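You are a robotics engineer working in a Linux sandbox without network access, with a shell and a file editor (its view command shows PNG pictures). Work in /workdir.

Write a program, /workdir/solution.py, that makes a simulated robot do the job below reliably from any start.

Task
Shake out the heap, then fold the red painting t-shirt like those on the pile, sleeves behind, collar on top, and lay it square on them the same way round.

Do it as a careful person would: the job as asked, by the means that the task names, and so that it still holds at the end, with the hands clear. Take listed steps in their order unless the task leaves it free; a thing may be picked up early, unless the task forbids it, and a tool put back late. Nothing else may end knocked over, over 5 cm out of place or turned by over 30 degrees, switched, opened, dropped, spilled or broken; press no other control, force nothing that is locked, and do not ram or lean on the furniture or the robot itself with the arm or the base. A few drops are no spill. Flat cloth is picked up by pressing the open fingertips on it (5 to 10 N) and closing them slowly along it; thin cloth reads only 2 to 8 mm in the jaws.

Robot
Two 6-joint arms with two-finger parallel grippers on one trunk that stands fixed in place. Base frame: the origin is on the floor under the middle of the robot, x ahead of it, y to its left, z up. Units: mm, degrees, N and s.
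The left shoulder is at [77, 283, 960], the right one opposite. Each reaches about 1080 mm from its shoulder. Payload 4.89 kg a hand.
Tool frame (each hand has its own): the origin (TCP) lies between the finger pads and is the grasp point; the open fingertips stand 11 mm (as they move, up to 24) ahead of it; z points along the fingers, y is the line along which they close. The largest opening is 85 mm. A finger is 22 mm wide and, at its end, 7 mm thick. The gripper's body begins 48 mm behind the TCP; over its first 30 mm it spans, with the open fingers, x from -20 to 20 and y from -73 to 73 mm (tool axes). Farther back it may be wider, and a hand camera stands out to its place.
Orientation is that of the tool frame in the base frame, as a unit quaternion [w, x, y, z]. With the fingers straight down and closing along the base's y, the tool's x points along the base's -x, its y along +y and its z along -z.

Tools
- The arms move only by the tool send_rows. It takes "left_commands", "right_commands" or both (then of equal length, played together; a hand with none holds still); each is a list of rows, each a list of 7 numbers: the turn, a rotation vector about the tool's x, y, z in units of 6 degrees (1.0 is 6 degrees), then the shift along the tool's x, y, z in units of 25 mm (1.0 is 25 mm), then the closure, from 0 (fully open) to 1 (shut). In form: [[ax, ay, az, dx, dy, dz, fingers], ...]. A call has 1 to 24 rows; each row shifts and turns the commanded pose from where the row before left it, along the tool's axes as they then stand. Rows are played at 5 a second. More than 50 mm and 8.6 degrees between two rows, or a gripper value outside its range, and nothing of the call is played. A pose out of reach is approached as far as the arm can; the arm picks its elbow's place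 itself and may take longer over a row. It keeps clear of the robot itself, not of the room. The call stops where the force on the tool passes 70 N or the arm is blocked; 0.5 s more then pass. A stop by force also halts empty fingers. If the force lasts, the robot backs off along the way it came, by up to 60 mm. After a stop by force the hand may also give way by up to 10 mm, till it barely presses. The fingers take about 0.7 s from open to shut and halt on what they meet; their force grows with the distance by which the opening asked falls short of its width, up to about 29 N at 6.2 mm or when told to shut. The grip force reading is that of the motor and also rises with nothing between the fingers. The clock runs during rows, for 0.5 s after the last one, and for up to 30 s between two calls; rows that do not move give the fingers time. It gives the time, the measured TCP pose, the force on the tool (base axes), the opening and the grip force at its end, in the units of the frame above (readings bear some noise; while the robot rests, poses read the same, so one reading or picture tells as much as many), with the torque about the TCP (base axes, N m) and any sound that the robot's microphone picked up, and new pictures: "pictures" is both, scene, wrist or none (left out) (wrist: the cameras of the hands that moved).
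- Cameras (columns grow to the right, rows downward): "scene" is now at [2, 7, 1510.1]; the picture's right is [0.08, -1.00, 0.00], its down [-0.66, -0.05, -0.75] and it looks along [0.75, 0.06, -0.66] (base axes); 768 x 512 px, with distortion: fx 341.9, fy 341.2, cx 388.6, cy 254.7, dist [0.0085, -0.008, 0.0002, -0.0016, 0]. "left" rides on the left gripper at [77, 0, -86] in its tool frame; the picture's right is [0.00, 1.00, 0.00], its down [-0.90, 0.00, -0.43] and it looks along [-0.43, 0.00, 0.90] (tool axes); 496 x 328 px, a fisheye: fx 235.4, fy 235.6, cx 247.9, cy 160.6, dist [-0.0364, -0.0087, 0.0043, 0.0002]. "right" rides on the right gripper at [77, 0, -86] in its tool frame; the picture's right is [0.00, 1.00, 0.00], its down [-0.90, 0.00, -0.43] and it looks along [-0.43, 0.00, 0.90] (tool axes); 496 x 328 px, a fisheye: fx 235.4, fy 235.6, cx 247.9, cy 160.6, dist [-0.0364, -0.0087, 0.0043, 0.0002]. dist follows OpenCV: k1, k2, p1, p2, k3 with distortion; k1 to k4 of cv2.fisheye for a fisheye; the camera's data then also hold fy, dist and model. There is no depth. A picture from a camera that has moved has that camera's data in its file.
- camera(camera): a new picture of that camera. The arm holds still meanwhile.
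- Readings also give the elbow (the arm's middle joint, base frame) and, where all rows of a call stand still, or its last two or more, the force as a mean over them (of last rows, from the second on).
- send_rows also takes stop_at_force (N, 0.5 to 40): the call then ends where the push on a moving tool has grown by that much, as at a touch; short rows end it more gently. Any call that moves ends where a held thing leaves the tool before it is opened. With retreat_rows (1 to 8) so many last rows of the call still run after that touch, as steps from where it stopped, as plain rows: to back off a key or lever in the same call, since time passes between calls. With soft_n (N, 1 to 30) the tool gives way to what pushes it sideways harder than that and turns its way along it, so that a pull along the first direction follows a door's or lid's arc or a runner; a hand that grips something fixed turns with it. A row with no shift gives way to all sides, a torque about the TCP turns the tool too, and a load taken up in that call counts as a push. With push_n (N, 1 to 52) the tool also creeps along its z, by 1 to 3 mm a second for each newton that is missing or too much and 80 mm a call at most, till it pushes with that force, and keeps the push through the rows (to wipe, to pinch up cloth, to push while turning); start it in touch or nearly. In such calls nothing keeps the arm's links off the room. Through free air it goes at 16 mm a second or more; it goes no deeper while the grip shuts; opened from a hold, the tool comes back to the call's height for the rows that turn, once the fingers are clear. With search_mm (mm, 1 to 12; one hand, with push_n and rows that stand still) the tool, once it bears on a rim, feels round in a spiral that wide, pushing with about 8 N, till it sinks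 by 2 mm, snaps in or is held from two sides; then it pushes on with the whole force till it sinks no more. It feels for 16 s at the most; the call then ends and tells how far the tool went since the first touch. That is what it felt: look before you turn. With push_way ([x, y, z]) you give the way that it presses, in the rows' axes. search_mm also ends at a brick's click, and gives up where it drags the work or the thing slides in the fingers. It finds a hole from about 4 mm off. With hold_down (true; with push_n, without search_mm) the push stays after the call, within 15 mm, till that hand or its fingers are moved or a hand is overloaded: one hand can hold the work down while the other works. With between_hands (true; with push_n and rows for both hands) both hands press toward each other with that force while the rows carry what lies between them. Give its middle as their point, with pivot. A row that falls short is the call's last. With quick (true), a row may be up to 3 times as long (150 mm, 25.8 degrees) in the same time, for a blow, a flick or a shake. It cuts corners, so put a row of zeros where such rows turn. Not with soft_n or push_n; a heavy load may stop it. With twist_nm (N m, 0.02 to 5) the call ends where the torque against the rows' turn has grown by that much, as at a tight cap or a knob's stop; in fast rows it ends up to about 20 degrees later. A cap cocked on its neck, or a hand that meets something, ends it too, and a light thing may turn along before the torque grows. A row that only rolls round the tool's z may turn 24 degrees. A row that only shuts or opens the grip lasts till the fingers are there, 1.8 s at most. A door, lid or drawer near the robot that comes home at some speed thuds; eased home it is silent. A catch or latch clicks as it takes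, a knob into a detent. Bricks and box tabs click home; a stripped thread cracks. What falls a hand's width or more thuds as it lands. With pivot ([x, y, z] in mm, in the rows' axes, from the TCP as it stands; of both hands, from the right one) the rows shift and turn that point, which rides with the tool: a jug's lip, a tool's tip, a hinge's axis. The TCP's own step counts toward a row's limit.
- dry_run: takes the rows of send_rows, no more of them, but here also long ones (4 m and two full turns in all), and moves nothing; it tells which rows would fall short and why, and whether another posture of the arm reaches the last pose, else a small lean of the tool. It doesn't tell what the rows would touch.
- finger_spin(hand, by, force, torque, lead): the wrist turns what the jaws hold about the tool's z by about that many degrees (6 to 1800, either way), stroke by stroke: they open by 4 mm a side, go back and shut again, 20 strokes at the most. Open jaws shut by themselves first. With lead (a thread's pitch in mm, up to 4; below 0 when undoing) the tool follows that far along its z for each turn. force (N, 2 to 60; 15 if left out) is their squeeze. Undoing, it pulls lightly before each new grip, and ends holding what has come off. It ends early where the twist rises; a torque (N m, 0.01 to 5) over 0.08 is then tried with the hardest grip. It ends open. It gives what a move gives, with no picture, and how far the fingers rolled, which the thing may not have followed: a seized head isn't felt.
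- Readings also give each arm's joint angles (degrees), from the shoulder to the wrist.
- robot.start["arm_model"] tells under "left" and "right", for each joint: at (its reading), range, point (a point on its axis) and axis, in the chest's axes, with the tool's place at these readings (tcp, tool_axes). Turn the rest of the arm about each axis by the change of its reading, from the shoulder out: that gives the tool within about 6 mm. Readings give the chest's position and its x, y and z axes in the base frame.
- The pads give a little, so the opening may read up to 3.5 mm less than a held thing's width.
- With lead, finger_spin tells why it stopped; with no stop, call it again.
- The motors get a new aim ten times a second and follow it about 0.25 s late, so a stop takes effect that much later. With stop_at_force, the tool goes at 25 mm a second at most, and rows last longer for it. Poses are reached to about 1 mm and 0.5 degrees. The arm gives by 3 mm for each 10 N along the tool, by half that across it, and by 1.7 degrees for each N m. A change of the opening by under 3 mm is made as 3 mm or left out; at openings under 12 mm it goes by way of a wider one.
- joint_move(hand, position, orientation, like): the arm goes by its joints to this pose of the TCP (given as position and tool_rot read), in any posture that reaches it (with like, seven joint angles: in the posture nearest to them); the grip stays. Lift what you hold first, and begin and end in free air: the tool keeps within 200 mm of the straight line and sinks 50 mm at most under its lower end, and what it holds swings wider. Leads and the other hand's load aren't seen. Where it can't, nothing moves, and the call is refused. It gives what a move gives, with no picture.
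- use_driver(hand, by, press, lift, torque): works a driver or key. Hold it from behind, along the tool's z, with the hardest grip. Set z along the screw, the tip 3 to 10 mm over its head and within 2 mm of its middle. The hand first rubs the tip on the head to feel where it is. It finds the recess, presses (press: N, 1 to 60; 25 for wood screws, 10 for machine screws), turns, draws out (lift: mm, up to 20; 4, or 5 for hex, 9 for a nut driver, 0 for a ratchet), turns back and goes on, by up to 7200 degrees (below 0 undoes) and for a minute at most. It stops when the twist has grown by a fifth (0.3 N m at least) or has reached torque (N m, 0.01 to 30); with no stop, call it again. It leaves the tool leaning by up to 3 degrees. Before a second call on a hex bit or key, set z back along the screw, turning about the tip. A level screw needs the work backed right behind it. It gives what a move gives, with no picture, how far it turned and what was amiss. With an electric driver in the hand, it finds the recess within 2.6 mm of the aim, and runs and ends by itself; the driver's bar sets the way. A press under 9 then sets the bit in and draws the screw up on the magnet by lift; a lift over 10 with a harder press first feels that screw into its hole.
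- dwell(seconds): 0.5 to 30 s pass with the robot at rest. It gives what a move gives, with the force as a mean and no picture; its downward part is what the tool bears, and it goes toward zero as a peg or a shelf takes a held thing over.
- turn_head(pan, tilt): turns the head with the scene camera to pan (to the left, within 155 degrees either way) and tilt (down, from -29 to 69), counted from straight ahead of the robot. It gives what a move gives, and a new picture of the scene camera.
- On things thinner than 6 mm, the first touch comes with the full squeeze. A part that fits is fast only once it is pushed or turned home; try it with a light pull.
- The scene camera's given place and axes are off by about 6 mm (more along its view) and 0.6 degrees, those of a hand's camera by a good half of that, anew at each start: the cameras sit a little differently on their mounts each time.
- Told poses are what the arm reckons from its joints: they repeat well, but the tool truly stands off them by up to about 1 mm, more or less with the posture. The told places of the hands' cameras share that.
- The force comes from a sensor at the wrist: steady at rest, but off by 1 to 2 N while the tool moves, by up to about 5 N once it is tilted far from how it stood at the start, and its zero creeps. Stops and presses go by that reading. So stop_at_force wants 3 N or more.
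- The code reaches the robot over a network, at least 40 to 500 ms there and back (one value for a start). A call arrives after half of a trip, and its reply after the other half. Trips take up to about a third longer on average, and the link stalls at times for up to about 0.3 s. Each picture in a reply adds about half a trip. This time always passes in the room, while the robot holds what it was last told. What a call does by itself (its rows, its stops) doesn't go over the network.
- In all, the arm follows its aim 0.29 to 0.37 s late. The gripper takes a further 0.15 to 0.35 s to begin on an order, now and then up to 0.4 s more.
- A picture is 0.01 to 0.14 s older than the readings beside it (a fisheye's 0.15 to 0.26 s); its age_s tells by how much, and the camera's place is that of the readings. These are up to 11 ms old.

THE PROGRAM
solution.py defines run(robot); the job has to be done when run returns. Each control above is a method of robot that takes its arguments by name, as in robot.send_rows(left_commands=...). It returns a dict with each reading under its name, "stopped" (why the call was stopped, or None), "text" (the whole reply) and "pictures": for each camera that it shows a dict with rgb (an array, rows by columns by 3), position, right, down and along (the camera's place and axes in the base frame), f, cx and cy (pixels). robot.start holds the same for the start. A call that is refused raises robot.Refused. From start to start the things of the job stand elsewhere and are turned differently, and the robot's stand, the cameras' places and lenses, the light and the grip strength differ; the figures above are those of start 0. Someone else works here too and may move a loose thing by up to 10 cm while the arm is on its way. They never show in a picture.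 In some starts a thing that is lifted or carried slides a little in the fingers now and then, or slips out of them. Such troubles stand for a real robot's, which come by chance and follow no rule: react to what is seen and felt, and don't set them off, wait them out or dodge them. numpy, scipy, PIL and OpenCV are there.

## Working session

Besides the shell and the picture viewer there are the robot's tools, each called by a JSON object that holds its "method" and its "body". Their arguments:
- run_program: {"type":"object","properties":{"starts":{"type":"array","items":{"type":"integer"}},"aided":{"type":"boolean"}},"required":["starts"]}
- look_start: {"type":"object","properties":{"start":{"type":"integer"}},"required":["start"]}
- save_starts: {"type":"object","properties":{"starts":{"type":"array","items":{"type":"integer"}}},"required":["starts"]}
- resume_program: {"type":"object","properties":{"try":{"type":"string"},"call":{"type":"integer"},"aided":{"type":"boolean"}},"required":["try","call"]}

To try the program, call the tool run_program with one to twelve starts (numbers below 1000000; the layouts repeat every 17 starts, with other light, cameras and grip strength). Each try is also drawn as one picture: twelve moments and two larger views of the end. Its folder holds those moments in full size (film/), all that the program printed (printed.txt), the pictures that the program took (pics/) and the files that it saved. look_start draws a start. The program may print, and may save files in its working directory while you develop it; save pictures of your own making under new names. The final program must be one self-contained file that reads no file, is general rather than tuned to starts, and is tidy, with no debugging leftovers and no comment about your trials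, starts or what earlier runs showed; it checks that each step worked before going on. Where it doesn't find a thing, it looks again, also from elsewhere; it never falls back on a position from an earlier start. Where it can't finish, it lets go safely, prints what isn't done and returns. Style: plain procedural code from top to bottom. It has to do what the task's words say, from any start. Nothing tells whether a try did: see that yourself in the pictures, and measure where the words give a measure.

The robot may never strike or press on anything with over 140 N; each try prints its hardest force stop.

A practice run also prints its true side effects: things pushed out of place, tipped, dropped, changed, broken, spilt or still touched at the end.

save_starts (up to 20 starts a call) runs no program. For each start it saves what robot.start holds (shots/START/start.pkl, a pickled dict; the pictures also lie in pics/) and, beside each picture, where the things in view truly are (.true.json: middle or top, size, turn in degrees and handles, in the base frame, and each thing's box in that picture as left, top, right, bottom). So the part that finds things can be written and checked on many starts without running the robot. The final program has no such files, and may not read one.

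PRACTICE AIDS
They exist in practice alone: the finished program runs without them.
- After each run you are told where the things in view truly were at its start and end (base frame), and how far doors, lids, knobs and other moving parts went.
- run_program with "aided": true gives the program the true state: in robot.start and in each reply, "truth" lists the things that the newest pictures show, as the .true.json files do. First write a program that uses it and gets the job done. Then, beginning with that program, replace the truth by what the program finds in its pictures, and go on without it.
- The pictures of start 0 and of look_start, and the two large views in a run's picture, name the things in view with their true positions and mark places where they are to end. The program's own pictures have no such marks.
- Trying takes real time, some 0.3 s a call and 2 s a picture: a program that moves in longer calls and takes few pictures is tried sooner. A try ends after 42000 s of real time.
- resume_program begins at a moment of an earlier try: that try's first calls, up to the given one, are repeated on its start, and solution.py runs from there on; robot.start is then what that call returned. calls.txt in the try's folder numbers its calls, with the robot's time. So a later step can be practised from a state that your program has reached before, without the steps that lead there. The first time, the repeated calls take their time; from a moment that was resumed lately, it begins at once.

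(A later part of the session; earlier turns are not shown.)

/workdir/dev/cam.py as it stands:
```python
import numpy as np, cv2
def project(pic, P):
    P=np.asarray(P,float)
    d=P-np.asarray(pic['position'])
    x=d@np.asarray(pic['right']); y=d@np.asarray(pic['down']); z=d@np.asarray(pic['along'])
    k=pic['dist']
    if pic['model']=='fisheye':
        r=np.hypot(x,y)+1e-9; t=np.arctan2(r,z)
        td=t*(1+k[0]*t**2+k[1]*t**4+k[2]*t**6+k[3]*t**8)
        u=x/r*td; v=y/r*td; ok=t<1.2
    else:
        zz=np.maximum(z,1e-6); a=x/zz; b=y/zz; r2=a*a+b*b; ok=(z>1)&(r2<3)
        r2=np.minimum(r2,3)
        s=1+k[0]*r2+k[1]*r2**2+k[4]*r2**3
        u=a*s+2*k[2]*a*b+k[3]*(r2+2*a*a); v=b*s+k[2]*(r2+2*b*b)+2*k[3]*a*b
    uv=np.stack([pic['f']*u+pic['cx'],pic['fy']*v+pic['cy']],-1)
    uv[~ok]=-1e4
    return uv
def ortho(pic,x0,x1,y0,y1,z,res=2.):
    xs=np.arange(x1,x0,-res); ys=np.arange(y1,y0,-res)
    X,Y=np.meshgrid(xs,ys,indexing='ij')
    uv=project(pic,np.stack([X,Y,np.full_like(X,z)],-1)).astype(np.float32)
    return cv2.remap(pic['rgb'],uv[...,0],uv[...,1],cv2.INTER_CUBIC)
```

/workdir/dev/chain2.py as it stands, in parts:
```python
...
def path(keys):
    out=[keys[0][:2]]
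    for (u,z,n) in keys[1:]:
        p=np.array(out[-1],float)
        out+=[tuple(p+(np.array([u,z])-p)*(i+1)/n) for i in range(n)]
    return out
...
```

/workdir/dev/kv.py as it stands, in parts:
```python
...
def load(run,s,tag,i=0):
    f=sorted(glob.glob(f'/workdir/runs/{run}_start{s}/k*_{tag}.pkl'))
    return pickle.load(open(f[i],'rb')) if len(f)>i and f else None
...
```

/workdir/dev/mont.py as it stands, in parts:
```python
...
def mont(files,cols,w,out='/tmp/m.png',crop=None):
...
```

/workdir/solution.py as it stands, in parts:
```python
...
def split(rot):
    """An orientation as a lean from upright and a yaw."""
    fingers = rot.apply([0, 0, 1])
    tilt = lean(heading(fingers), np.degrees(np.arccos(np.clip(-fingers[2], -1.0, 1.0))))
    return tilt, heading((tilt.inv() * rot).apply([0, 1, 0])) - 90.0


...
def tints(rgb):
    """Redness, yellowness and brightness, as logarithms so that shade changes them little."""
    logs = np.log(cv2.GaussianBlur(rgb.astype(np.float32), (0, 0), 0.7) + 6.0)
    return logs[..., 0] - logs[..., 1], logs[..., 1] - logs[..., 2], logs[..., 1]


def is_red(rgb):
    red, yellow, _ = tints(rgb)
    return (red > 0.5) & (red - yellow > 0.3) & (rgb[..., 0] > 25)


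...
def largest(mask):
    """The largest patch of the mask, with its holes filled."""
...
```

{"method": "run_program", "body": {"starts": [120,122,123,124,127,129,131,132,133,134,135,149]}}

```text
start 120: the program ran to its end; ended at 252 s after 89 calls; force stops 0; side effects: none; picture: runs/020_start120/film.png
truly, at the start (base frame, mm): red painting t-shirt middle [604.0, 101.0, 775.0], its own corners (two of the hem, then the upper outer ends) [[541.0, 87.0, 741.0], [599.0, 125.0, 741.0], [707.0, 73.0, 741.0], [622.0, 59.0, 741.0]], the middle of its top edge [616.0, 76.0, 816.0], 17% lying open; folded painting t-shirt middle [512.0, 708.0, 771.0], turned -76.0 degrees
truly, at the end (base frame, mm): red painting t-shirt middle [501.0, 710.0, 793.0], its own corners (two of the hem, then the upper outer ends) [[558.0, 772.0, 790.0], [585.0, 674.0, 794.0], [557.0, 668.0, 790.0], [518.0, 770.0, 790.0]], the middle of its top edge [628.0, 743.0, 773.0], 32% lying open; folded painting t-shirt middle [507.0, 709.0, 771.0], turned -73.0 degrees; folded painting t-shirt middle [516.0, 717.0, 750.0], turned -75.0 degrees
final off 1 4 turn 2 size 246 x 224 fill 0.97 green 0
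final off 1 4 turn 2 size 246 x 224 fill 0.97 green 0
The red t-shirt lies folded on the pile.

start 122: the program ran to its end; ended at 224 s after 90 calls; force stops 0; side effects: none; picture: runs/020_start122/film.png
truly, at the start (base frame, mm): red painting t-shirt middle [616.0, -137.0, 775.0], its own corners (two of the hem, then the upper outer ends) [[561.0, -102.0, 741.0], [629.0, -116.0, 741.0], [670.0, -229.0, 741.0], [599.0, -179.0, 741.0]], the middle of its top edge [608.0, -162.0, 816.0], 17% lying open
truly, at the end (base frame, mm): red painting t-shirt middle [870.0, 417.0, 794.0], its own corners (two of the hem, then the upper outer ends) [[963.0, 413.0, 791.0], [908.0, 348.0, 791.0], [872.0, 324.0, 794.0], [926.0, 430.0, 789.0]], the middle of its top edge [980.0, 351.0, 771.0], 30% lying open; folded painting t-shirt middle [872.0, 419.0, 771.0], turned -118.0 degrees; folded painting t-shirt middle [884.0, 417.0, 750.0], turned -120.0 degrees
final off 4 1 turn -1 size 240 x 218 fill 0.97 green 0
final off 4 1 turn -1 size 242 x 217 fill 0.97 green 0
The red t-shirt lies folded on the pile.

start 123: the program ran to its end; ended at 258 s after 96 calls; force stops 0; side effects: none; picture: runs/020_start123/film.png
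truly, at the start (base frame, mm): red painting t-shirt middle [557.0, 77.0, 775.0], its own corners (two of the hem, then the upper outer ends) [[492.0, 71.0, 741.0], [555.0, 101.0, 741.0], [655.0, 34.0, 741.0], [568.0, 32.0, 741.0]], the middle of its top edge [566.0, 51.0, 816.0], 17% lying open
truly, at the end (base frame, mm): red painting t-shirt middle [403.0, 595.0, 794.0], its own corners (two of the hem, then the upper outer ends) [[496.0, 609.0, 796.0], [480.0, 559.0, 789.0], [446.0, 540.0, 798.0], [434.0, 639.0, 790.0]], the middle of its top edge [522.0, 618.0, 782.0], 29% lying open; folded painting t-shirt middle [408.0, 596.0, 771.0], turned -85.0 degrees; folded painting t-shirt middle [420.0, 599.0, 750.0], turned -87.0 degrees
Attempt 1 stopped: the cloth is no longer where it was seen.
Attempt 2 stopped: the cloth is no longer where it was seen.
Attempt 3 stopped: the cloth is no longer where it was seen.
Not as it should be: the cloth is no longer where it was seen.
final off -1 5 turn -1 size 231 x 215 fill 0.92 green 0
final off -1 5 turn -1 size 231 x 214 fill 0.92 green 0
The red t-shirt lies folded on the pile.

start 124: the program ran to its end; ended at 207 s after 89 calls; force stops 0; side effects: none; picture: runs/020_start124/film.png
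truly, at the start (base frame, mm): red painting t-shirt middle [626.0, -24.0, 775.0], its own corners (two of the hem, then the upper outer ends) [[574.0, -63.0, 741.0], [612.0, -4.0, 741.0], [731.0, -8.0, 741.0], [660.0, -55.0, 741.0]], the middle of its top edge [647.0, -41.0, 816.0], 17% lying open; thumb nut middle [795.0, 235.0, 1413.0], turned 90.0 degrees; ring arm middle [855.0, 115.0, 1416.0], turned -90.0 degrees; funnel board middle [885.0, 160.0, 1431.0], turned -90.0 degrees
truly, at the end (base frame, mm): red painting t-shirt middle [457.0, 550.0, 794.0], its own corners (two of the hem, then the upper outer ends) [[489.0, 621.0, 789.0], [525.0, 527.0, 789.0], [542.0, 489.0, 791.0], [475.0, 643.0, 790.0]], the middle of its top edge [588.0, 607.0, 776.0], 33% lying open; folded painting t-shirt middle [472.0, 554.0, 771.0], turned -61.0 degrees; folded painting t-shirt middle [479.0, 558.0, 750.0], turned -63.0 degrees
final off -4 2 turn 3 size 260 x 225 fill 0.95 green 0
final off -4 2 turn 3 size 261 x 223 fill 0.96 green 0
The red t-shirt lies folded on the pile.

start 127: the program ran to its end; ended at 214 s after 88 calls; force stops 0; side effects: none; picture: runs/020_start127/film.png
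truly, at the start (base frame, mm): red painting t-shirt middle [625.0, 115.0, 775.0], its own corners (two of the hem, then the upper outer ends) [[580.0, 69.0, 741.0], [608.0, 132.0, 741.0], [727.0, 147.0, 741.0], [663.0, 89.0, 741.0]], the middle of its top edge [649.0, 101.0, 816.0], 17% lying open
truly, at the end (base frame, mm): red painting t-shirt middle [376.0, 710.0, 796.0], its own corners (two of the hem, then the upper outer ends) [[431.0, 745.0, 791.0], [453.0, 675.0, 792.0], [411.0, 698.0, 795.0], [399.0, 790.0, 791.0]], the middle of its top edge [512.0, 734.0, 783.0], 29% lying open; folded painting t-shirt middle [394.0, 707.0, 771.0], turned -81.0 degrees; folded painting t-shirt middle [405.0, 714.0, 750.0], turned -83.0 degrees
final off -2 3 turn 5 size 238 x 206 fill 0.97 green 0
final off -2 3 turn 5 size 239 x 206 fill 0.97 green 0
The red t-shirt lies folded on the pile.

start 129: the program ran to its end; ended at 330 s after 128 calls; force stops 0; side effects: none; picture: runs/020_start129/film.png
truly, at the start (base frame, mm): red painting t-shirt middle [777.0, 92.0, 775.0], its own corners (two of the hem, then the upper outer ends) [[714.0, 78.0, 741.0], [772.0, 116.0, 741.0], [880.0, 65.0, 741.0], [795.0, 50.0, 741.0]], the middle of its top edge [790.0, 68.0, 816.0], 17% lying open; folded painting t-shirt middle [642.0, 563.0, 771.0], turned -108.0 degrees; folded painting t-shirt middle [652.0, 564.0, 750.0], turned -111.0 degrees
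truly, at the end (base frame, mm): red painting t-shirt middle [603.0, 153.0, 749.0], its own corners (two of the hem, then the upper outer ends) [[844.0, 308.0, 742.0], [784.0, -41.0, 750.0], [470.0, -48.0, 751.0], [483.0, 397.0, 753.0]], the middle of its top edge [529.0, 179.0, 751.0], 64% lying open; folded painting t-shirt middle [642.0, 563.0, 771.0], turned -108.0 degrees; folded painting t-shirt middle [652.0, 564.0, 750.0], turned -111.0 degrees
Attempt 1 stopped: the cloth is no longer where it was seen.
Attempt 2 stopped: the cloth is no longer where it was seen.
dev deadline in sleeves

start 131: the program ran to its end; ended at 209 s after 86 calls; force stops 0; side effects: none; picture: runs/020_start131/film.png
truly, at the start (base frame, mm): red painting t-shirt middle [551.0, 63.0, 775.0], its own corners (two of the hem, then the upper outer ends) [[486.0, 65.0, 741.0], [552.0, 88.0, 741.0], [644.0, 10.0, 741.0], [558.0, 18.0, 741.0]], the middle of its top edge [557.0, 37.0, 816.0], 17% lying open
truly, at the end (base frame, mm): red painting t-shirt middle [421.0, 565.0, 794.0], its own corners (two of the hem, then the upper outer ends) [[513.0, 585.0, 792.0], [504.0, 511.0, 789.0], [446.0, 489.0, 790.0], [421.0, 637.0, 791.0]], the middle of its top edge [547.0, 579.0, 782.0], 31% lying open; folded painting t-shirt middle [430.0, 560.0, 771.0], turned -87.0 degrees; folded painting t-shirt middle [440.0, 561.0, 750.0], turned -89.0 degrees
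final off -2 5 turn 0 size 234 x 224 fill 0.97 green 0
final off -2 5 turn 0 size 235 x 222 fill 0.97 green 0
The red t-shirt lies folded on the pile.

start 132: the program ran to its end; ended at 290 s after 105 calls; force stops 0; side effects: ts shirt is still touched; picture: runs/020_start132/film.png
truly, at the start (base frame, mm): red painting t-shirt middle [818.0, 285.0, 775.0], its own corners (two of the hem, then the upper outer ends) [[761.0, 254.0, 741.0], [806.0, 307.0, 741.0], [924.0, 287.0, 741.0], [846.0, 249.0, 741.0]], the middle of its top edge [836.0, 265.0, 816.0], 17% lying open
truly, at the end (base frame, mm): red painting t-shirt middle [933.0, 690.0, 1097.0], its own corners (two of the hem, then the upper outer ends) [[955.0, 781.0, 1011.0], [963.0, 644.0, 839.0], [940.0, 740.0, 895.0], [928.0, 697.0, 1306.0]], the middle of its top edge [953.0, 666.0, 1157.0], 11% lying open; thumb nut middle [1045.0, 585.0, 1413.0], turned 90.0 degrees; drip pan middle [1135.0, 770.0, 1411.0], turned -90.0 degrees; funnel divider middle [1125.0, 570.0, 1427.0], turned 110.0 degrees; funnel board middle [1135.0, 510.0, 1431.0], turned -90.0 degrees; ring arm middle [1105.0, 465.0, 1416.0], turned -90.0 degrees; pouring funnel middle [1210.0, 570.0, 1449.0], turned 90.0 degrees; spacer sleeve middle [1225.0, 485.0, 1431.0], turned 90.0 degrees; six-sided post middle [1225.0, 430.0, 1481.0], turned 90.0 degrees
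Attempt 1 stopped: the cloth is out of reach of the right hand.
Attempt 2 stopped: the cloth is out of reach of the right hand.
dev deadline in heap

start 133: the program ran to its end; ended at 212 s after 86 calls; force stops 0; side effects: none; picture: runs/020_start133/film.png
truly, at the start (base frame, mm): red painting t-shirt middle [534.0, -17.0, 775.0], its own corners (two of the hem, then the upper outer ends) [[478.0, -50.0, 741.0], [521.0, 4.0, 741.0], [640.0, -12.0, 741.0], [563.0, -52.0, 741.0]], the middle of its top edge [552.0, -37.0, 816.0], 17% lying open; folded painting t-shirt middle [421.0, 513.0, 771.0], turned -85.0 degrees; folded painting t-shirt middle [433.0, 521.0, 750.0], turned -87.0 degrees
truly, at the end (base frame, mm): red painting t-shirt middle [406.0, 512.0, 795.0], its own corners (two of the hem, then the upper outer ends) [[473.0, 533.0, 795.0], [481.0, 472.0, 793.0], [444.0, 508.0, 787.0], [442.0, 590.0, 791.0]], the middle of its top edge [539.0, 523.0, 780.0], 30% lying open; folded painting t-shirt middle [416.0, 510.0, 771.0], turned -82.0 degrees; folded painting t-shirt middle [428.0, 516.0, 750.0], turned -84.0 degrees
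final off -0 1 turn -0 size 243 x 212 fill 0.96 green 0
final off -0 1 turn -0 size 244 x 210 fill 0.97 green 0
The red t-shirt lies folded on the pile.

start 134: the program ran to its end; ended at 262 s after 103 calls; force stops 0; side effects: none; picture: runs/020_start134/film.png
truly, at the start (base frame, mm): red painting t-shirt middle [772.0, 51.0, 775.0], its own corners (two of the hem, then the upper outer ends) [[723.0, 8.0, 741.0], [756.0, 69.0, 741.0], [875.0, 76.0, 741.0], [808.0, 22.0, 741.0]], the middle of its top edge [794.0, 36.0, 816.0], 17% lying open
truly, at the end (base frame, mm): red painting t-shirt middle [536.0, 645.0, 795.0], its own corners (two of the hem, then the upper outer ends) [[621.0, 701.0, 788.0], [588.0, 618.0, 797.0], [572.0, 645.0, 788.0], [546.0, 714.0, 800.0]], the middle of its top edge [667.0, 664.0, 783.0], 30% lying open; folded painting t-shirt middle [552.0, 649.0, 771.0], turned -75.0 degrees; folded painting t-shirt middle [563.0, 657.0, 750.0], turned -77.0 degrees
final off -6 -1 turn -0 size 252 x 211 fill 0.95 green 0
final off -6 -1 turn -0 size 253 x 210 fill 0.95 green 0
The red t-shirt lies folded on the pile.

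start 135: the program ran to its end; ended at 228 s after 95 calls; force stops 0; side effects: none; picture: runs/020_start135/film.png
truly, at the start (base frame, mm): red painting t-shirt middle [534.0, 96.0, 775.0], its own corners (two of the hem, then the upper outer ends) [[469.0, 87.0, 741.0], [530.0, 120.0, 741.0], [634.0, 61.0, 741.0], [548.0, 53.0, 741.0]], the middle of its top edge [544.0, 71.0, 816.0], 17% lying open
truly, at the end (base frame, mm): red painting t-shirt middle [390.0, 754.0, 793.0], its own corners (two of the hem, then the upper outer ends) [[493.0, 761.0, 794.0], [423.0, 680.0, 795.0], [431.0, 719.0, 787.0], [463.0, 785.0, 791.0]], the middle of its top edge [502.0, 692.0, 775.0], 31% lying open; folded painting t-shirt middle [392.0, 754.0, 771.0], turned -115.0 degrees; folded painting t-shirt middle [396.0, 756.0, 750.0], turned -117.0 degrees
final off 3 0 turn 1 size 241 x 223 fill 0.97 green 0
final off 3 0 turn 1 size 238 x 219 fill 0.97 green 0
The red t-shirt lies folded on the pile.

start 149: the program ran to its end; ended at 233 s after 86 calls; force stops 0; side effects: none; picture: runs/020_start149/film.png
truly, at the start (base frame, mm): red painting t-shirt middle [818.0, 285.0, 775.0], its own corners (two of the hem, then the upper outer ends) [[761.0, 254.0, 741.0], [806.0, 307.0, 741.0], [924.0, 287.0, 741.0], [846.0, 249.0, 741.0]], the middle of its top edge [836.0, 265.0, 816.0], 17% lying open
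truly, at the end (base frame, mm): red painting t-shirt middle [688.0, 852.0, 796.0], its own corners (two of the hem, then the upper outer ends) [[756.0, 892.0, 788.0], [740.0, 791.0, 793.0], [742.0, 761.0, 783.0], [731.0, 908.0, 792.0]], the middle of its top edge [824.0, 857.0, 775.0], 30% lying open; folded painting t-shirt middle [698.0, 849.0, 771.0], turned -92.0 degrees; folded painting t-shirt middle [706.0, 845.0, 750.0], turned -94.0 degrees
final off -0 5 turn 4 size 244 x 213 fill 0.96 green 0
final off -0 5 turn 4 size 244 x 212 fill 0.96 green 0
The red t-shirt lies folded on the pile.
```

```bash
cd /workdir/dev; python3 ov.py b=0,420,60,480 020 5 380 55 laid.-1 120 122 123 124 127 131 133 134 135 149; cd ../runs; for s in 123 129 132; do echo == $s; grep -E "insist|TROUBLE|MISSED|NOT FLAT|^rope|^hem|spots|^shift|^check|^pose" 020_start$s/log.txt | cut -c1-150 | head -70; done
```

```text
== 123
pose left [399. 142.] aside, lean (0.0, 0)
shift -16.0 4.0 0.475
insist False the cloth is no longer where it was seen
TROUBLE heap the cloth is no longer where it was seen
pose left [399. 141.] aside, lean (0.0, 0)
shift -16.0 4.0 0.46
insist False the cloth is no longer where it was seen
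TROUBLE heap the cloth is no longer where it was seen
pose left [399. 141.] aside, lean (0.0, 0)
shift -16.0 2.0 0.458
insist False the cloth is no longer where it was seen
TROUBLE heap the cloth is no longer where it was seen
pose left [399. 141.] aside, lean (0.0, 0)
shift -16.0 6.0 0.45
insist False the cloth is no longer where it was seen
rope 505
pose left [287. 417.] aside, lean (0.0, 0)
pose right [32. 37.] aside, lean (0.0, 0)
shift 0.0 -6.0 0.02
shift 12.0 16.0 0.187
hem [439. 342.   0.] [343. 114.   0.] 248 0.7
pose left [421. 325.] aside, lean (0.0, 0)
pose right [123.  53.] aside, lean (0.0, 0)
shift 0.0 -2.0 0.017
shift 14.0 6.0 0.054
hem [457. 401.   0.] [421.  53.   0.] 349 0.99
spots 0
pose left [442. 382.] aside, lean (0.0, 0)
pose right [410.  75.] aside, lean (0.0, 0)
shift 0.0 2.0 0.01
shift -2.0 4.0 0.021
spots 0 area 168892.0
pose left [272.  45.] aside, lean (0.0, 0)
shift 6.0 10.0 0.078
pose left [543. 100.] aside, lean (0.0, 0)
shift 6.0 0.0 0.011
pose left [263. 439.] aside, lean (0.0, 0)
shift 2.0 -6.0 0.017
pose left [552. 402.] aside, lean (0.0, 0)
shift 2.0 4.0 0.034
pose left [180. 332.] aside, lean (0.0, 9)
pose right [168. 176.] aside, lean (0.0, 9)
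shift -2.0 0.0 0.052
shift 2.0 -2.0 0.014
pose left [427. 328.] aside, lean (0.0, 9)
pose right [434. 176.] aside, lean (0.0, 9)
shift -4.0 2.0 0.12
shift -6.0 -6.0 0.062
== 129
pose left [422. 171.] aside, lean (0.0, 0)
shift -2.0 2.0 0.012
rope 492
pose left [315. 407.] aside, lean (0.0, 0)
pose right [49. 50.] aside, lean (0.0, 0)
shift -6.0 2.0 0.018
shift 4.0 10.0 0.348
hem [370. 371.   0.] [304. 140.   0.] 240 0.72
pose left [351. 355.] aside, lean (0.0, 0)
pose right [66. 77.] aside, lean (0.0, 0)
shift -6.0 0.0 0.005
shift 4.0 -2.0 0.115
hem [385. 392.   0.] [358.  50.   0.] 343 1.0
spots 0
pose left [371. 373.] aside, lean (0.0, 0)
pose right [346.  71.] aside, lean (0.0, 0)
shift 0.0 0.0 0.017
shift 0.0 6.0 0.055
spots 0 area 163672.0
pose left [98. 54.] aside, lean (0.0, 0)
shift 8.0 10.0 0.02
pose left [364.  62.] aside, lean (0.0, 0)
shift 2.0 4.0 0.023
pose left [162. 437.] aside, lean (0.0, 0)
shift 2.0 2.0 0.002
pose left [430. 359.] aside, lean (0.0, 0)
shift 0.0 4.0 0.014
pose left [ 57. 365.] aside, lean (0.0, 9)
pose right [ 18. 213.] aside, lean (0.0, 9)
shift -2.0 2.0 0.009
shift 8.0 10.0 0.445
insist False the cloth is no longer where it was seen
TROUBLE half the cloth is no longer where it was seen
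pose left [ 45. 328.] aside, lean (0.0, 0)
shift -12.0 4.0 0.018
rope 502
pose left [424. 331.] aside, lean (0.0, 0)
pose right [69. 48.] aside, lean (0.0, 0)
shift -4.0 2.0 0.024
shift 4.0 12.0 0.166
hem [199. 440.   0.] [202. 111.   0.] 329 0.7
pose left [ 58. 460.] aside, lean (0.0, 0)
pose right [193. 138.] aside, lean (0.0, 0)
shift 2.0 2.0 0.043
shift -4.0 -6.0 0.049
hem [282. 504.   0.] [400. 138.   0.] 384 0.91
pose left [ 50. 447.] aside, lean (0.0, 0)
pose right [383. 153.] aside, lean (0.0, 6)
shift -4.0 4.0 0.023
shift 4.0 -2.0 0.024
hem [358. 402.   0.] [306. 162.   0.] 245 0.75
pose left [340. 384.] aside, lean (0.0, 0)
pose right [43. 68.] aside, lean (0.0, 0)
shift -4.0 0.0 0.012
shift 6.0 2.0 0.084
hem [385. 388.   0.] [344.  50.   0.] 340 1.01
spots 8
pose left [ 40. 464.] aside, lean (0.0, 0)
shift 2.0 2.0 0.022
rope 544
pose left [341. 449.] aside, lean (0.0, 0)
pose right [68. 34.] aside, lean (0.0, 0)
shift -4.0 0.0 0.04
shift 12.0 14.0 0.372
hem [382. 364.   0.] [345. 200.   0.] 168 0.69
pose left [363. 349.] aside, lean (0.0, 0)
pose right [34. 83.] aside, lean (0.0, 0)
shift -6.0 2.0 0.011
shift 0.0 10.0 0.375
hem [394. 390.   0.] [330.  50.   0.] 346 1.01
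== 132
pose left [408. 146.] aside, lean (0.0, 0)
shift 6.0 -12.0 0.032
rope 515
pose left [278. 439.] aside, lean (0.0, 0)
pose right [33. 41.] aside, lean (0.0, 0)
shift 8.0 -10.0 0.082
shift 16.0 16.0 0.134
hem [351. 349.   0.] [282. 114.   0.] 245 0.73
pose left [332. 334.] aside, lean (0.0, 0)
pose right [35. 42.] aside, lean (0.0, 0)
shift 10.0 -12.0 0.017
shift 8.0 2.0 0.038
hem [362. 458.   0.] [408. 121.   0.] 340 1.03
spots 0
pose left [351. 437.] aside, lean (0.0, 0)
TROUBLE sleeves the cloth is out of reach of the right hand
pose left [ 31. 437.] aside, lean (0.0, 0)
shift 2.0 10.0 0.069
rope 496
pose left [357. 362.] aside, lean (0.0, 0)
pose right [47. 36.] aside, lean (0.0, 0)
shift 14.0 -4.0 0.02
shift 14.0 10.0 0.214
hem [361. 376.   0.] [296. 139.   0.] 246 0.75
pose left [343. 360.] aside, lean (0.0, 0)
pose right [32. 86.] aside, lean (0.0, 0)
shift 10.0 -12.0 0.011
shift 2.0 6.0 0.053
hem [367. 401.   0.] [351.  55.   0.] 346 1.02
spots 8
pose left [ 23. 462.] aside, lean (0.0, 0)
shift 10.0 -8.0 0.035
rope 537
pose left [383. 382.] aside, lean (0.0, 0)
pose right [41. 32.] aside, lean (0.0, 0)
shift 12.0 -8.0 0.017
shift 16.0 14.0 0.208
hem [359. 382.   0.] [294. 148.   0.] 243 0.76
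pose left [340. 368.] aside, lean (0.0, 0)
pose right [46. 85.] aside, lean (0.0, 0)
shift 10.0 -12.0 0.021
shift 2.0 6.0 0.027
hem [366. 398.   0.] [342.  58.   0.] 340 1.03
spots 0
pose left [351. 379.] aside, lean (0.0, 0)
pose right [330.  79.] aside, lean (-15.0, 30)
shift 0.0 2.0 0.008
shift -2.0 16.0 0.145
spots 0 area 171564.0
NOT FLAT
pose left [186. 467.] aside, lean (0.0, 0)
pose right [27. 80.] aside, lean (0.0, 0)
shift 6.0 -8.0 0.03
shift -8.0 0.0 0.02
hem [374. 446.   0.] [374. 104.   0.] 341 1.03
spots 0
pose left [361. 426.] aside, lean (0.0, 0)
TROUBLE sleeves the cloth is out of reach of the right hand
pose left [ 31. 453.] aside, lean (0.0, 0)
shift 8.0 4.0 0.136
```

View /tmp/m.png

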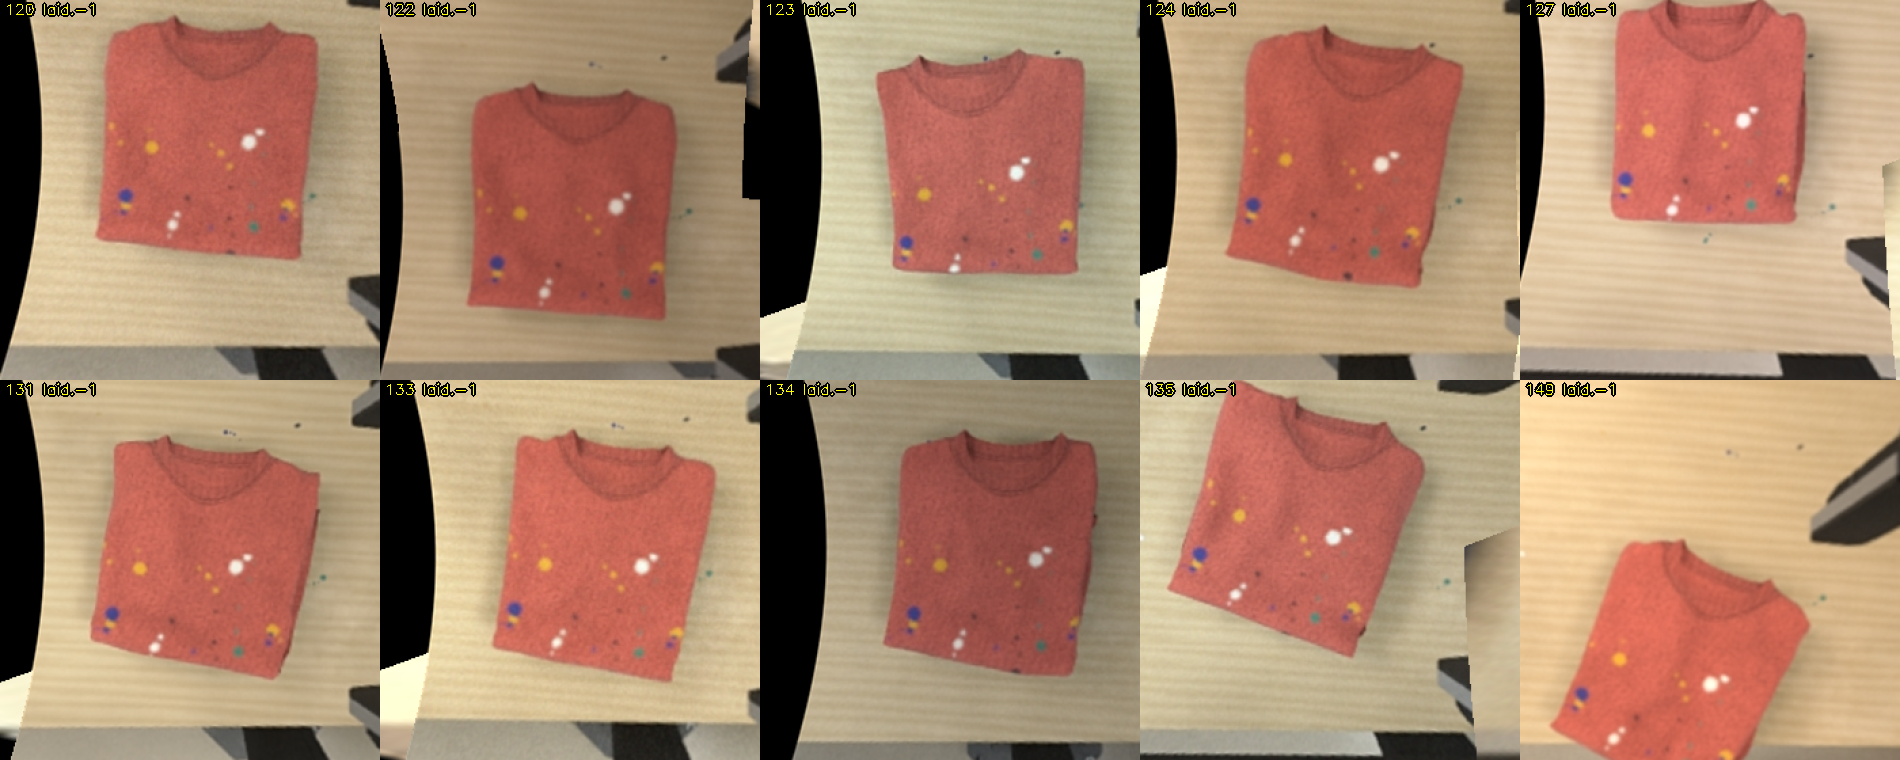

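```bash
cd /workdir/dev; cat ov.py; grep -B4 -A1 "insist" ../runs/020_start129/log.txt | cut -c1-170 | head -20; ls ../runs/020_start123/*.pkl | head -14; ls ../runs/020_start129/*.pkl | tr '\n' ' ' | sed 's#../runs/020_start129/##g'
```

```text
# usage: ov.py run cols width level spec starts...   spec: comma list of tag.i[:cam] or call numbers ; ortho top views in table frame
import sys,glob,pickle,cv2,numpy as np,re,mont
from cam import project
def files(run,s): return sorted(glob.glob(f'/workdir/runs/{run}_start{s}/k*.pkl'))
def top(r,level,cam=None,box=(-60,600,-20,600),res=1.5,centre=None):
    a,o,w=r['frame']; c,s_=np.cos(np.radians(a)),np.sin(np.radians(a))
    xs=np.arange(box[1],box[0],-res); ys=np.arange(box[3],box[2],-res); X,Y=np.meshgrid(xs,ys,indexing='ij')
    P=np.stack([o[0]+c*X-s_*Y,o[1]+s_*X+c*Y,np.full_like(X,738.+level)],-1)
    best=None
    for h,pic in r['pictures'].items():
        if (cam and h!=cam) or (not cam and h=='scene'): continue
        uv=project(pic,P).astype(np.float32); im=cv2.remap(pic['rgb'],uv[...,0],uv[...,1],cv2.INTER_CUBIC)
        d=np.linalg.norm(P-pic['position'],axis=-1)+1e4*((uv[...,1]>215)&(h!='scene')|(uv[...,1]<0)|(uv[...,0]<0))
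        if best is None: best,bd=im,d
        else: m=d<bd; best[m]=im[m]; bd=np.minimum(bd,d)
    return best
def pick(run,s,sp):
    fs=files(run,s)
    if sp.isdigit(): f=[x for x in fs if int(x.split('/k')[-1][:3])==int(sp)]; return f[0] if f else None
    t,i=(sp.split('.')+['0'])[:2]; f=[x for x in fs if x.endswith(f'_{t}.pkl')]
    try: return f[int(i)]
    except IndexError: return None
def label(im,t):
    cv2.putText(im,t,(4,14),0,0.5,(0,0,0),3); cv2.putText(im,t,(4,14),0,0.5,(0,255,255),1); return im
if __name__=='__main__':
    a=sys.argv[1:]; box=(-60,620,-40,600)
    if a[0].startswith('b='): box=[int(v) for v in a.pop(0)[2:].split(',')]
    run,cols,w,level,spec=a[:5]; starts=a[5:] or [re.search(r'start(\d+)',f).group(1) for f in sorted(glob.glob(f'/workdir/runs/{run}_start*'))]
    ims=[]
    for s in starts:
        for sp in spec.split(','):
            t=sp.split(':'); f=pick(run,s,t[0])
            im=top(pickle.load(open(f,'rb')),float(level),t[1] if len(t)>1 else None,box) if f else None
            if im is None: im=np.zeros((box[1]-box[0],box[3]-box[2],3),np.uint8)
            im=cv2.resize(im[:,:,::-1],(int(w),int(int(w)*im.shape[0]/im.shape[1])),interpolation=cv2.INTER_AREA)
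            ims.append(label(im,f'{s} {sp}'))
    mont.mont(ims,int(cols),int(w))
pose right [ 18. 213.] aside, lean (0.0, 9)
#65 half send4 real 4237 sim 157.5 l:[61, 385, 139] g51.9 f0.1 F[0, 1, 0] r:[15, 191, 139] g52.5 f0.0 F[0, 0, 1]  
shift -2.0 2.0 0.009
shift 8.0 10.0 0.445
insist False the cloth is no longer where it was seen
TROUBLE half the cloth is no longer where it was seen
--
pose right [321.  72.] aside, lean (0.0, 0)
#128 sleeves send4 real 8211 sim 329.7 l:[377, 372, 135] g45.2 f0.0 F[0, 0, 0] r:[320, 73, 135] g45.2 f0.1 F[0, 0, 0]  
shift 2.0 2.0 0.01
shift 0.0 0.0 0.574
insist False the cloth is no longer where it was seen
TROUBLE sleeves the cloth is no longer where it was seen
../runs/020_start123/k001_start.pkl
../runs/020_start123/k003_start.pkl
../runs/020_start123/k008_start.pkl
../runs/020_start123/k009_heap.pkl
../runs/020_start123/k010_heap.pkl
../runs/020_start123/k012_heap.pkl
../runs/020_start123/k013_heap.pkl
../runs/020_start123/k015_heap.pkl
../runs/020_start123/k016_heap.pkl
../runs/020_start123/k018_heap.pkl
../runs/020_start123/k019_heap.pkl
../runs/020_start123/k027_rope.pkl
../runs/020_start123/k028_rope.pkl
../runs/020_start123/k034_diag.pkl
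k001_start.pkl k003_start.pkl k008_start.pkl k009_heap.pkl k010_heap.pkl k018_rope.pkl k019_rope.pkl k025_diag.pkl k026_diag.pkl k032_sleeves.pkl k033_sleeves.pkl k040_flat.pkl k041_sleeveR.pkl k046_sleeveR.pkl k047_hemR.pkl k052_hemR.pkl k053_sleeveL.pkl k058_sleeveL.pkl k059_hemL.pkl k064_hemL.pkl k065_half.pkl k067_heap.pkl k068_heap.pkl k076_rope.pkl k077_rope.pkl k083_diag.pkl k084_diag.pkl k090_sleeves.pkl k091_sleeves.pkl k097_sleeves.pkl k098_sleeves.pkl k104_sleeves.pkl k105_heap.pkl k113_rope.pkl k114_rope.pkl k120_diag.pkl k121_diag.pkl k127_sleeves.pkl k128_sleeves.pkl 
```

```bash
cd /workdir/dev; cat > /tmp/t.py <<'E'
import sys,pickle,cv2,numpy as np
sys.path.insert(0,'/workdir'); sys.path.insert(0,'/workdir/dev')
import solution as M, mont
ims=[]
for s,k,cam in (('123','k009_heap','left'),('123','k010_heap','left'),('129','k065_half','right'),('129','k128_sleeves','right'),('129','k019_rope','right'),('129','k121_diag','right')):
    r=pickle.load(open(f'/workdir/runs/020_start{s}/{k}.pkl','rb')); p=r['pictures'][cam]
    a=p['rgb'][:,:,::-1].copy(); b=a.copy(); b[M.is_red(p['rgb'])]=(0,255,0)
    cv2.putText(a,s+k,(4,14),0,0.5,(0,255,255),1)
    ims+=[a,b]
mont.mont(ims,4,480)
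E
python3 /tmp/t.py
```

```text
(no output)
```

View /tmp/m.png

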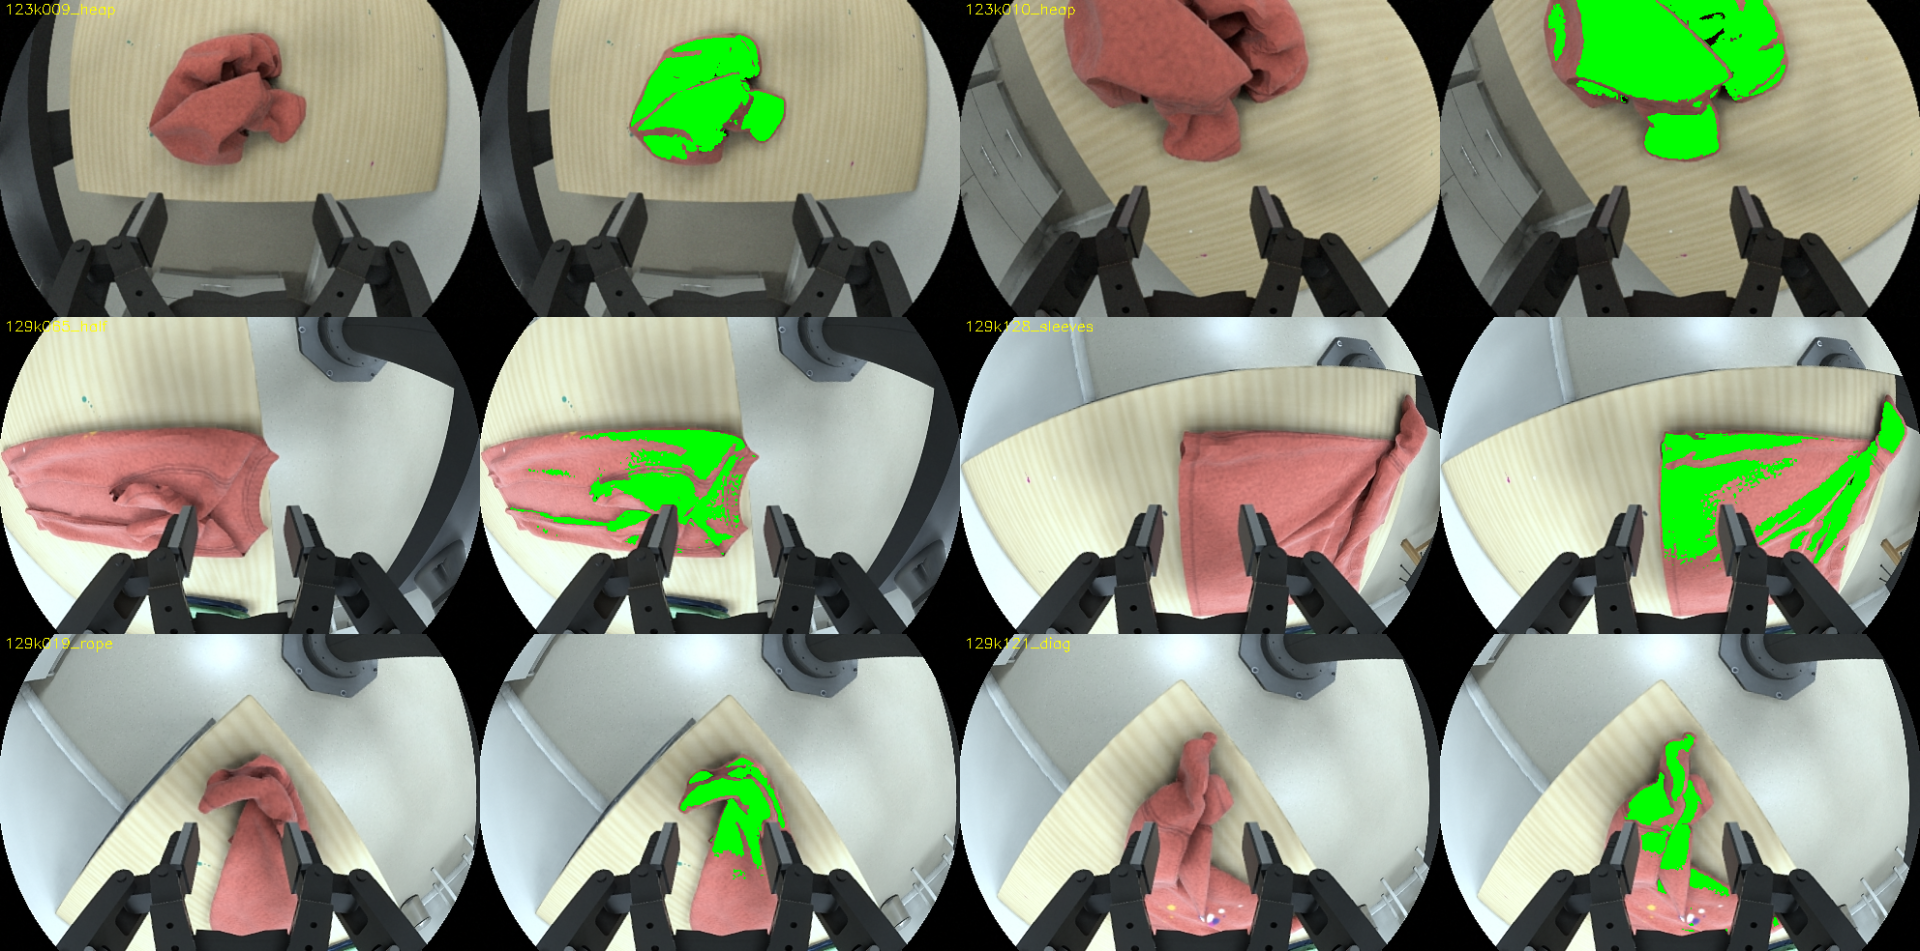

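```bash
cd /workdir/dev; cat > t_col.py <<'E'
import sys,pickle,cv2,glob,numpy as np,re
from multiprocessing import Pool
sys.path.insert(0,'/workdir')
import solution as M
def one(f):
    try: r=pickle.load(open(f,'rb'))
    except Exception: return []
    out=[]
    for cam,p in r['pictures'].items():
        rgb=p['rgb']; red,yel,li=M.tints(rgb); f_=red-yel
        m=(red>0.28)&(f_>0.2)&(rgb[...,0]>30)
        m=M.largest(cv2.morphologyEx(m.astype(np.uint8),cv2.MORPH_OPEN,np.ones((3,3),np.uint8)))
        if m.sum()<800: continue
        inn=cv2.erode(m.astype(np.uint8),np.ones((7,7),np.uint8))>0
        inn&=rgb[...,0]>45
        ring=(cv2.dilate(m.astype(np.uint8),np.ones((41,41),np.uint8))>0)&~(cv2.dilate(m.astype(np.uint8),np.ones((9,9),np.uint8))>0)&(rgb[...,0]>60)
        if inn.sum()<200 or ring.sum()<200: continue
        out.append((f,cam,*np.percentile(red[inn],[5,50]),*np.percentile(f_[inn],[5,50]),*np.percentile(red[ring],[50,97]),*np.percentile(f_[ring],[50,97]),np.median(rgb[...,0][inn])))
    return out
if __name__=='__main__':
    fs=sorted(glob.glob('/workdir/runs/0[12]*/k*.pkl'))+sorted(glob.glob('/workdir/shots/*/start.pkl'))
    print(len(fs))
    with Pool(8) as P: R=sum(P.map(one,fs,chunksize=8),[])
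    pickle.dump(R,open('/tmp/col.pkl','wb'))
    A=np.array([r[2:] for r in R]); cams=np.array([r[1] for r in R])
    for c in ('scene','left','right'):
        a=A[cams==c]; print(c,len(a))
        for n,col in zip('red5 red50 f5 f50 bgred50 bgred97 bgf50 bgf97 R'.split(),a.T): print('  ',n,np.percentile(col,[0,0.5,5,50,95,99.5,100]).round(2))
E
nproc; time python3 t_col.py
```

```text
2
1749
scene 355
   red5 [0.39 0.4  0.46 0.55 0.63 0.72 0.78]
   red50 [0.5  0.51 0.56 0.63 0.7  0.79 0.88]
   f5 [0.24 0.31 0.33 0.45 0.49 0.53 0.55]
   f50 [0.42 0.43 0.47 0.51 0.56 0.59 0.62]
   bgred50 [-0.28 -0.03  0.03  0.11  0.17  0.25  0.35]
   bgred97 [0.03 0.04 0.06 0.14 0.21 0.4  0.5 ]
   bgf50 [-0.19 -0.17 -0.15 -0.13 -0.08 -0.03 -0.01]
   bgf97 [-0.15 -0.13 -0.12 -0.06  0.01  0.11  0.36]
   R [ 88.    91.77 112.   145.   189.   216.   227.  ]
left 1405
   red5 [0.37 0.4  0.47 0.57 0.65 0.67 0.72]
   red50 [0.49 0.54 0.58 0.64 0.69 0.71 0.8 ]
   f5 [0.18 0.32 0.37 0.46 0.52 0.54 0.55]
   f50 [0.35 0.45 0.47 0.52 0.55 0.57 0.58]
   bgred50 [-0.04  0.03  0.06  0.11  0.15  0.17  0.28]
   bgred97 [-0.02  0.05  0.07  0.13  0.18  0.24  0.38]
   bgf50 [-0.2  -0.16 -0.15 -0.11 -0.08 -0.06  0.05]
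   bgf97 [-0.14 -0.13 -0.11 -0.05  0.01  0.08  0.36]
   R [ 83.   126.02 143.   174.   209.   237.   254.  ]
right 1232
   red5 [0.27 0.29 0.37 0.51 0.59 0.64 0.68]
   red50 [0.29 0.38 0.48 0.61 0.68 0.71 0.72]
   f5 [0.14 0.21 0.28 0.41 0.48 0.51 0.52]
   f50 [0.27 0.34 0.39 0.49 0.54 0.56 0.57]
   bgred50 [-0.2  -0.04  0.    0.08  0.15  0.18  0.19]
   bgred97 [-0.03  0.    0.07  0.13  0.22  0.32  0.45]
   bgf50 [-0.2  -0.18 -0.15 -0.11 -0.08 -0.05 -0.02]
   bgf97 [-0.14 -0.12 -0.1  -0.02  0.07  0.27  0.38]
   R [114.   135.16 152.55 203.   246.   254.   255.  ]
real	0m14.488s
user	0m17.970s
sys	0m5.837s
```

```bash
cd /workdir/dev; cat > /tmp/t.py <<'E'
import sys,pickle,cv2,numpy as np
sys.path.insert(0,'/workdir'); sys.path.insert(0,'/workdir/dev')
import solution as M, mont
R=pickle.load(open('/tmp/col.pkl','rb'))
def new(rgb):
    red,yellow,_=M.tints(rgb)
    return (red>0.25)&(red-yellow>0.2)&(rgb[...,0]>25)
sel=[];seen={}
for r in sorted(R,key=lambda r:r[4]):
    k=r[0].split('/')[-2]
    if seen.get(k,0)<2: sel.append(r); seen[k]=seen.get(k,0)+1
    if len(sel)==10: break
seen={}
for r in sorted(R,key=lambda r:-r[9]):
    k=r[0].split('/')[-2]
    if seen.get(k,0)<1: sel.append(r); seen[k]=1
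    if len(sel)==20: break
ims=[]
for r in sel:
    p=pickle.load(open(r[0],'rb'))['pictures'][r[1]]
    a=p['rgb'][:,:,::-1].copy(); m=new(p['rgb'])
    cv2.drawContours(a,cv2.findContours(m.astype(np.uint8),cv2.RETR_LIST,cv2.CHAIN_APPROX_NONE)[0],-1,(0,255,0),1)
    cv2.putText(a,r[0][14:]+r[1]+' %.2f %.2f'%(r[4],r[5]),(4,14),0,0.45,(0,255,255),1)
    ims.append(cv2.resize(a,(496,328)))
mont.mont(ims,4,490)
E
python3 /tmp/t.py
```

```text
(no output)
```

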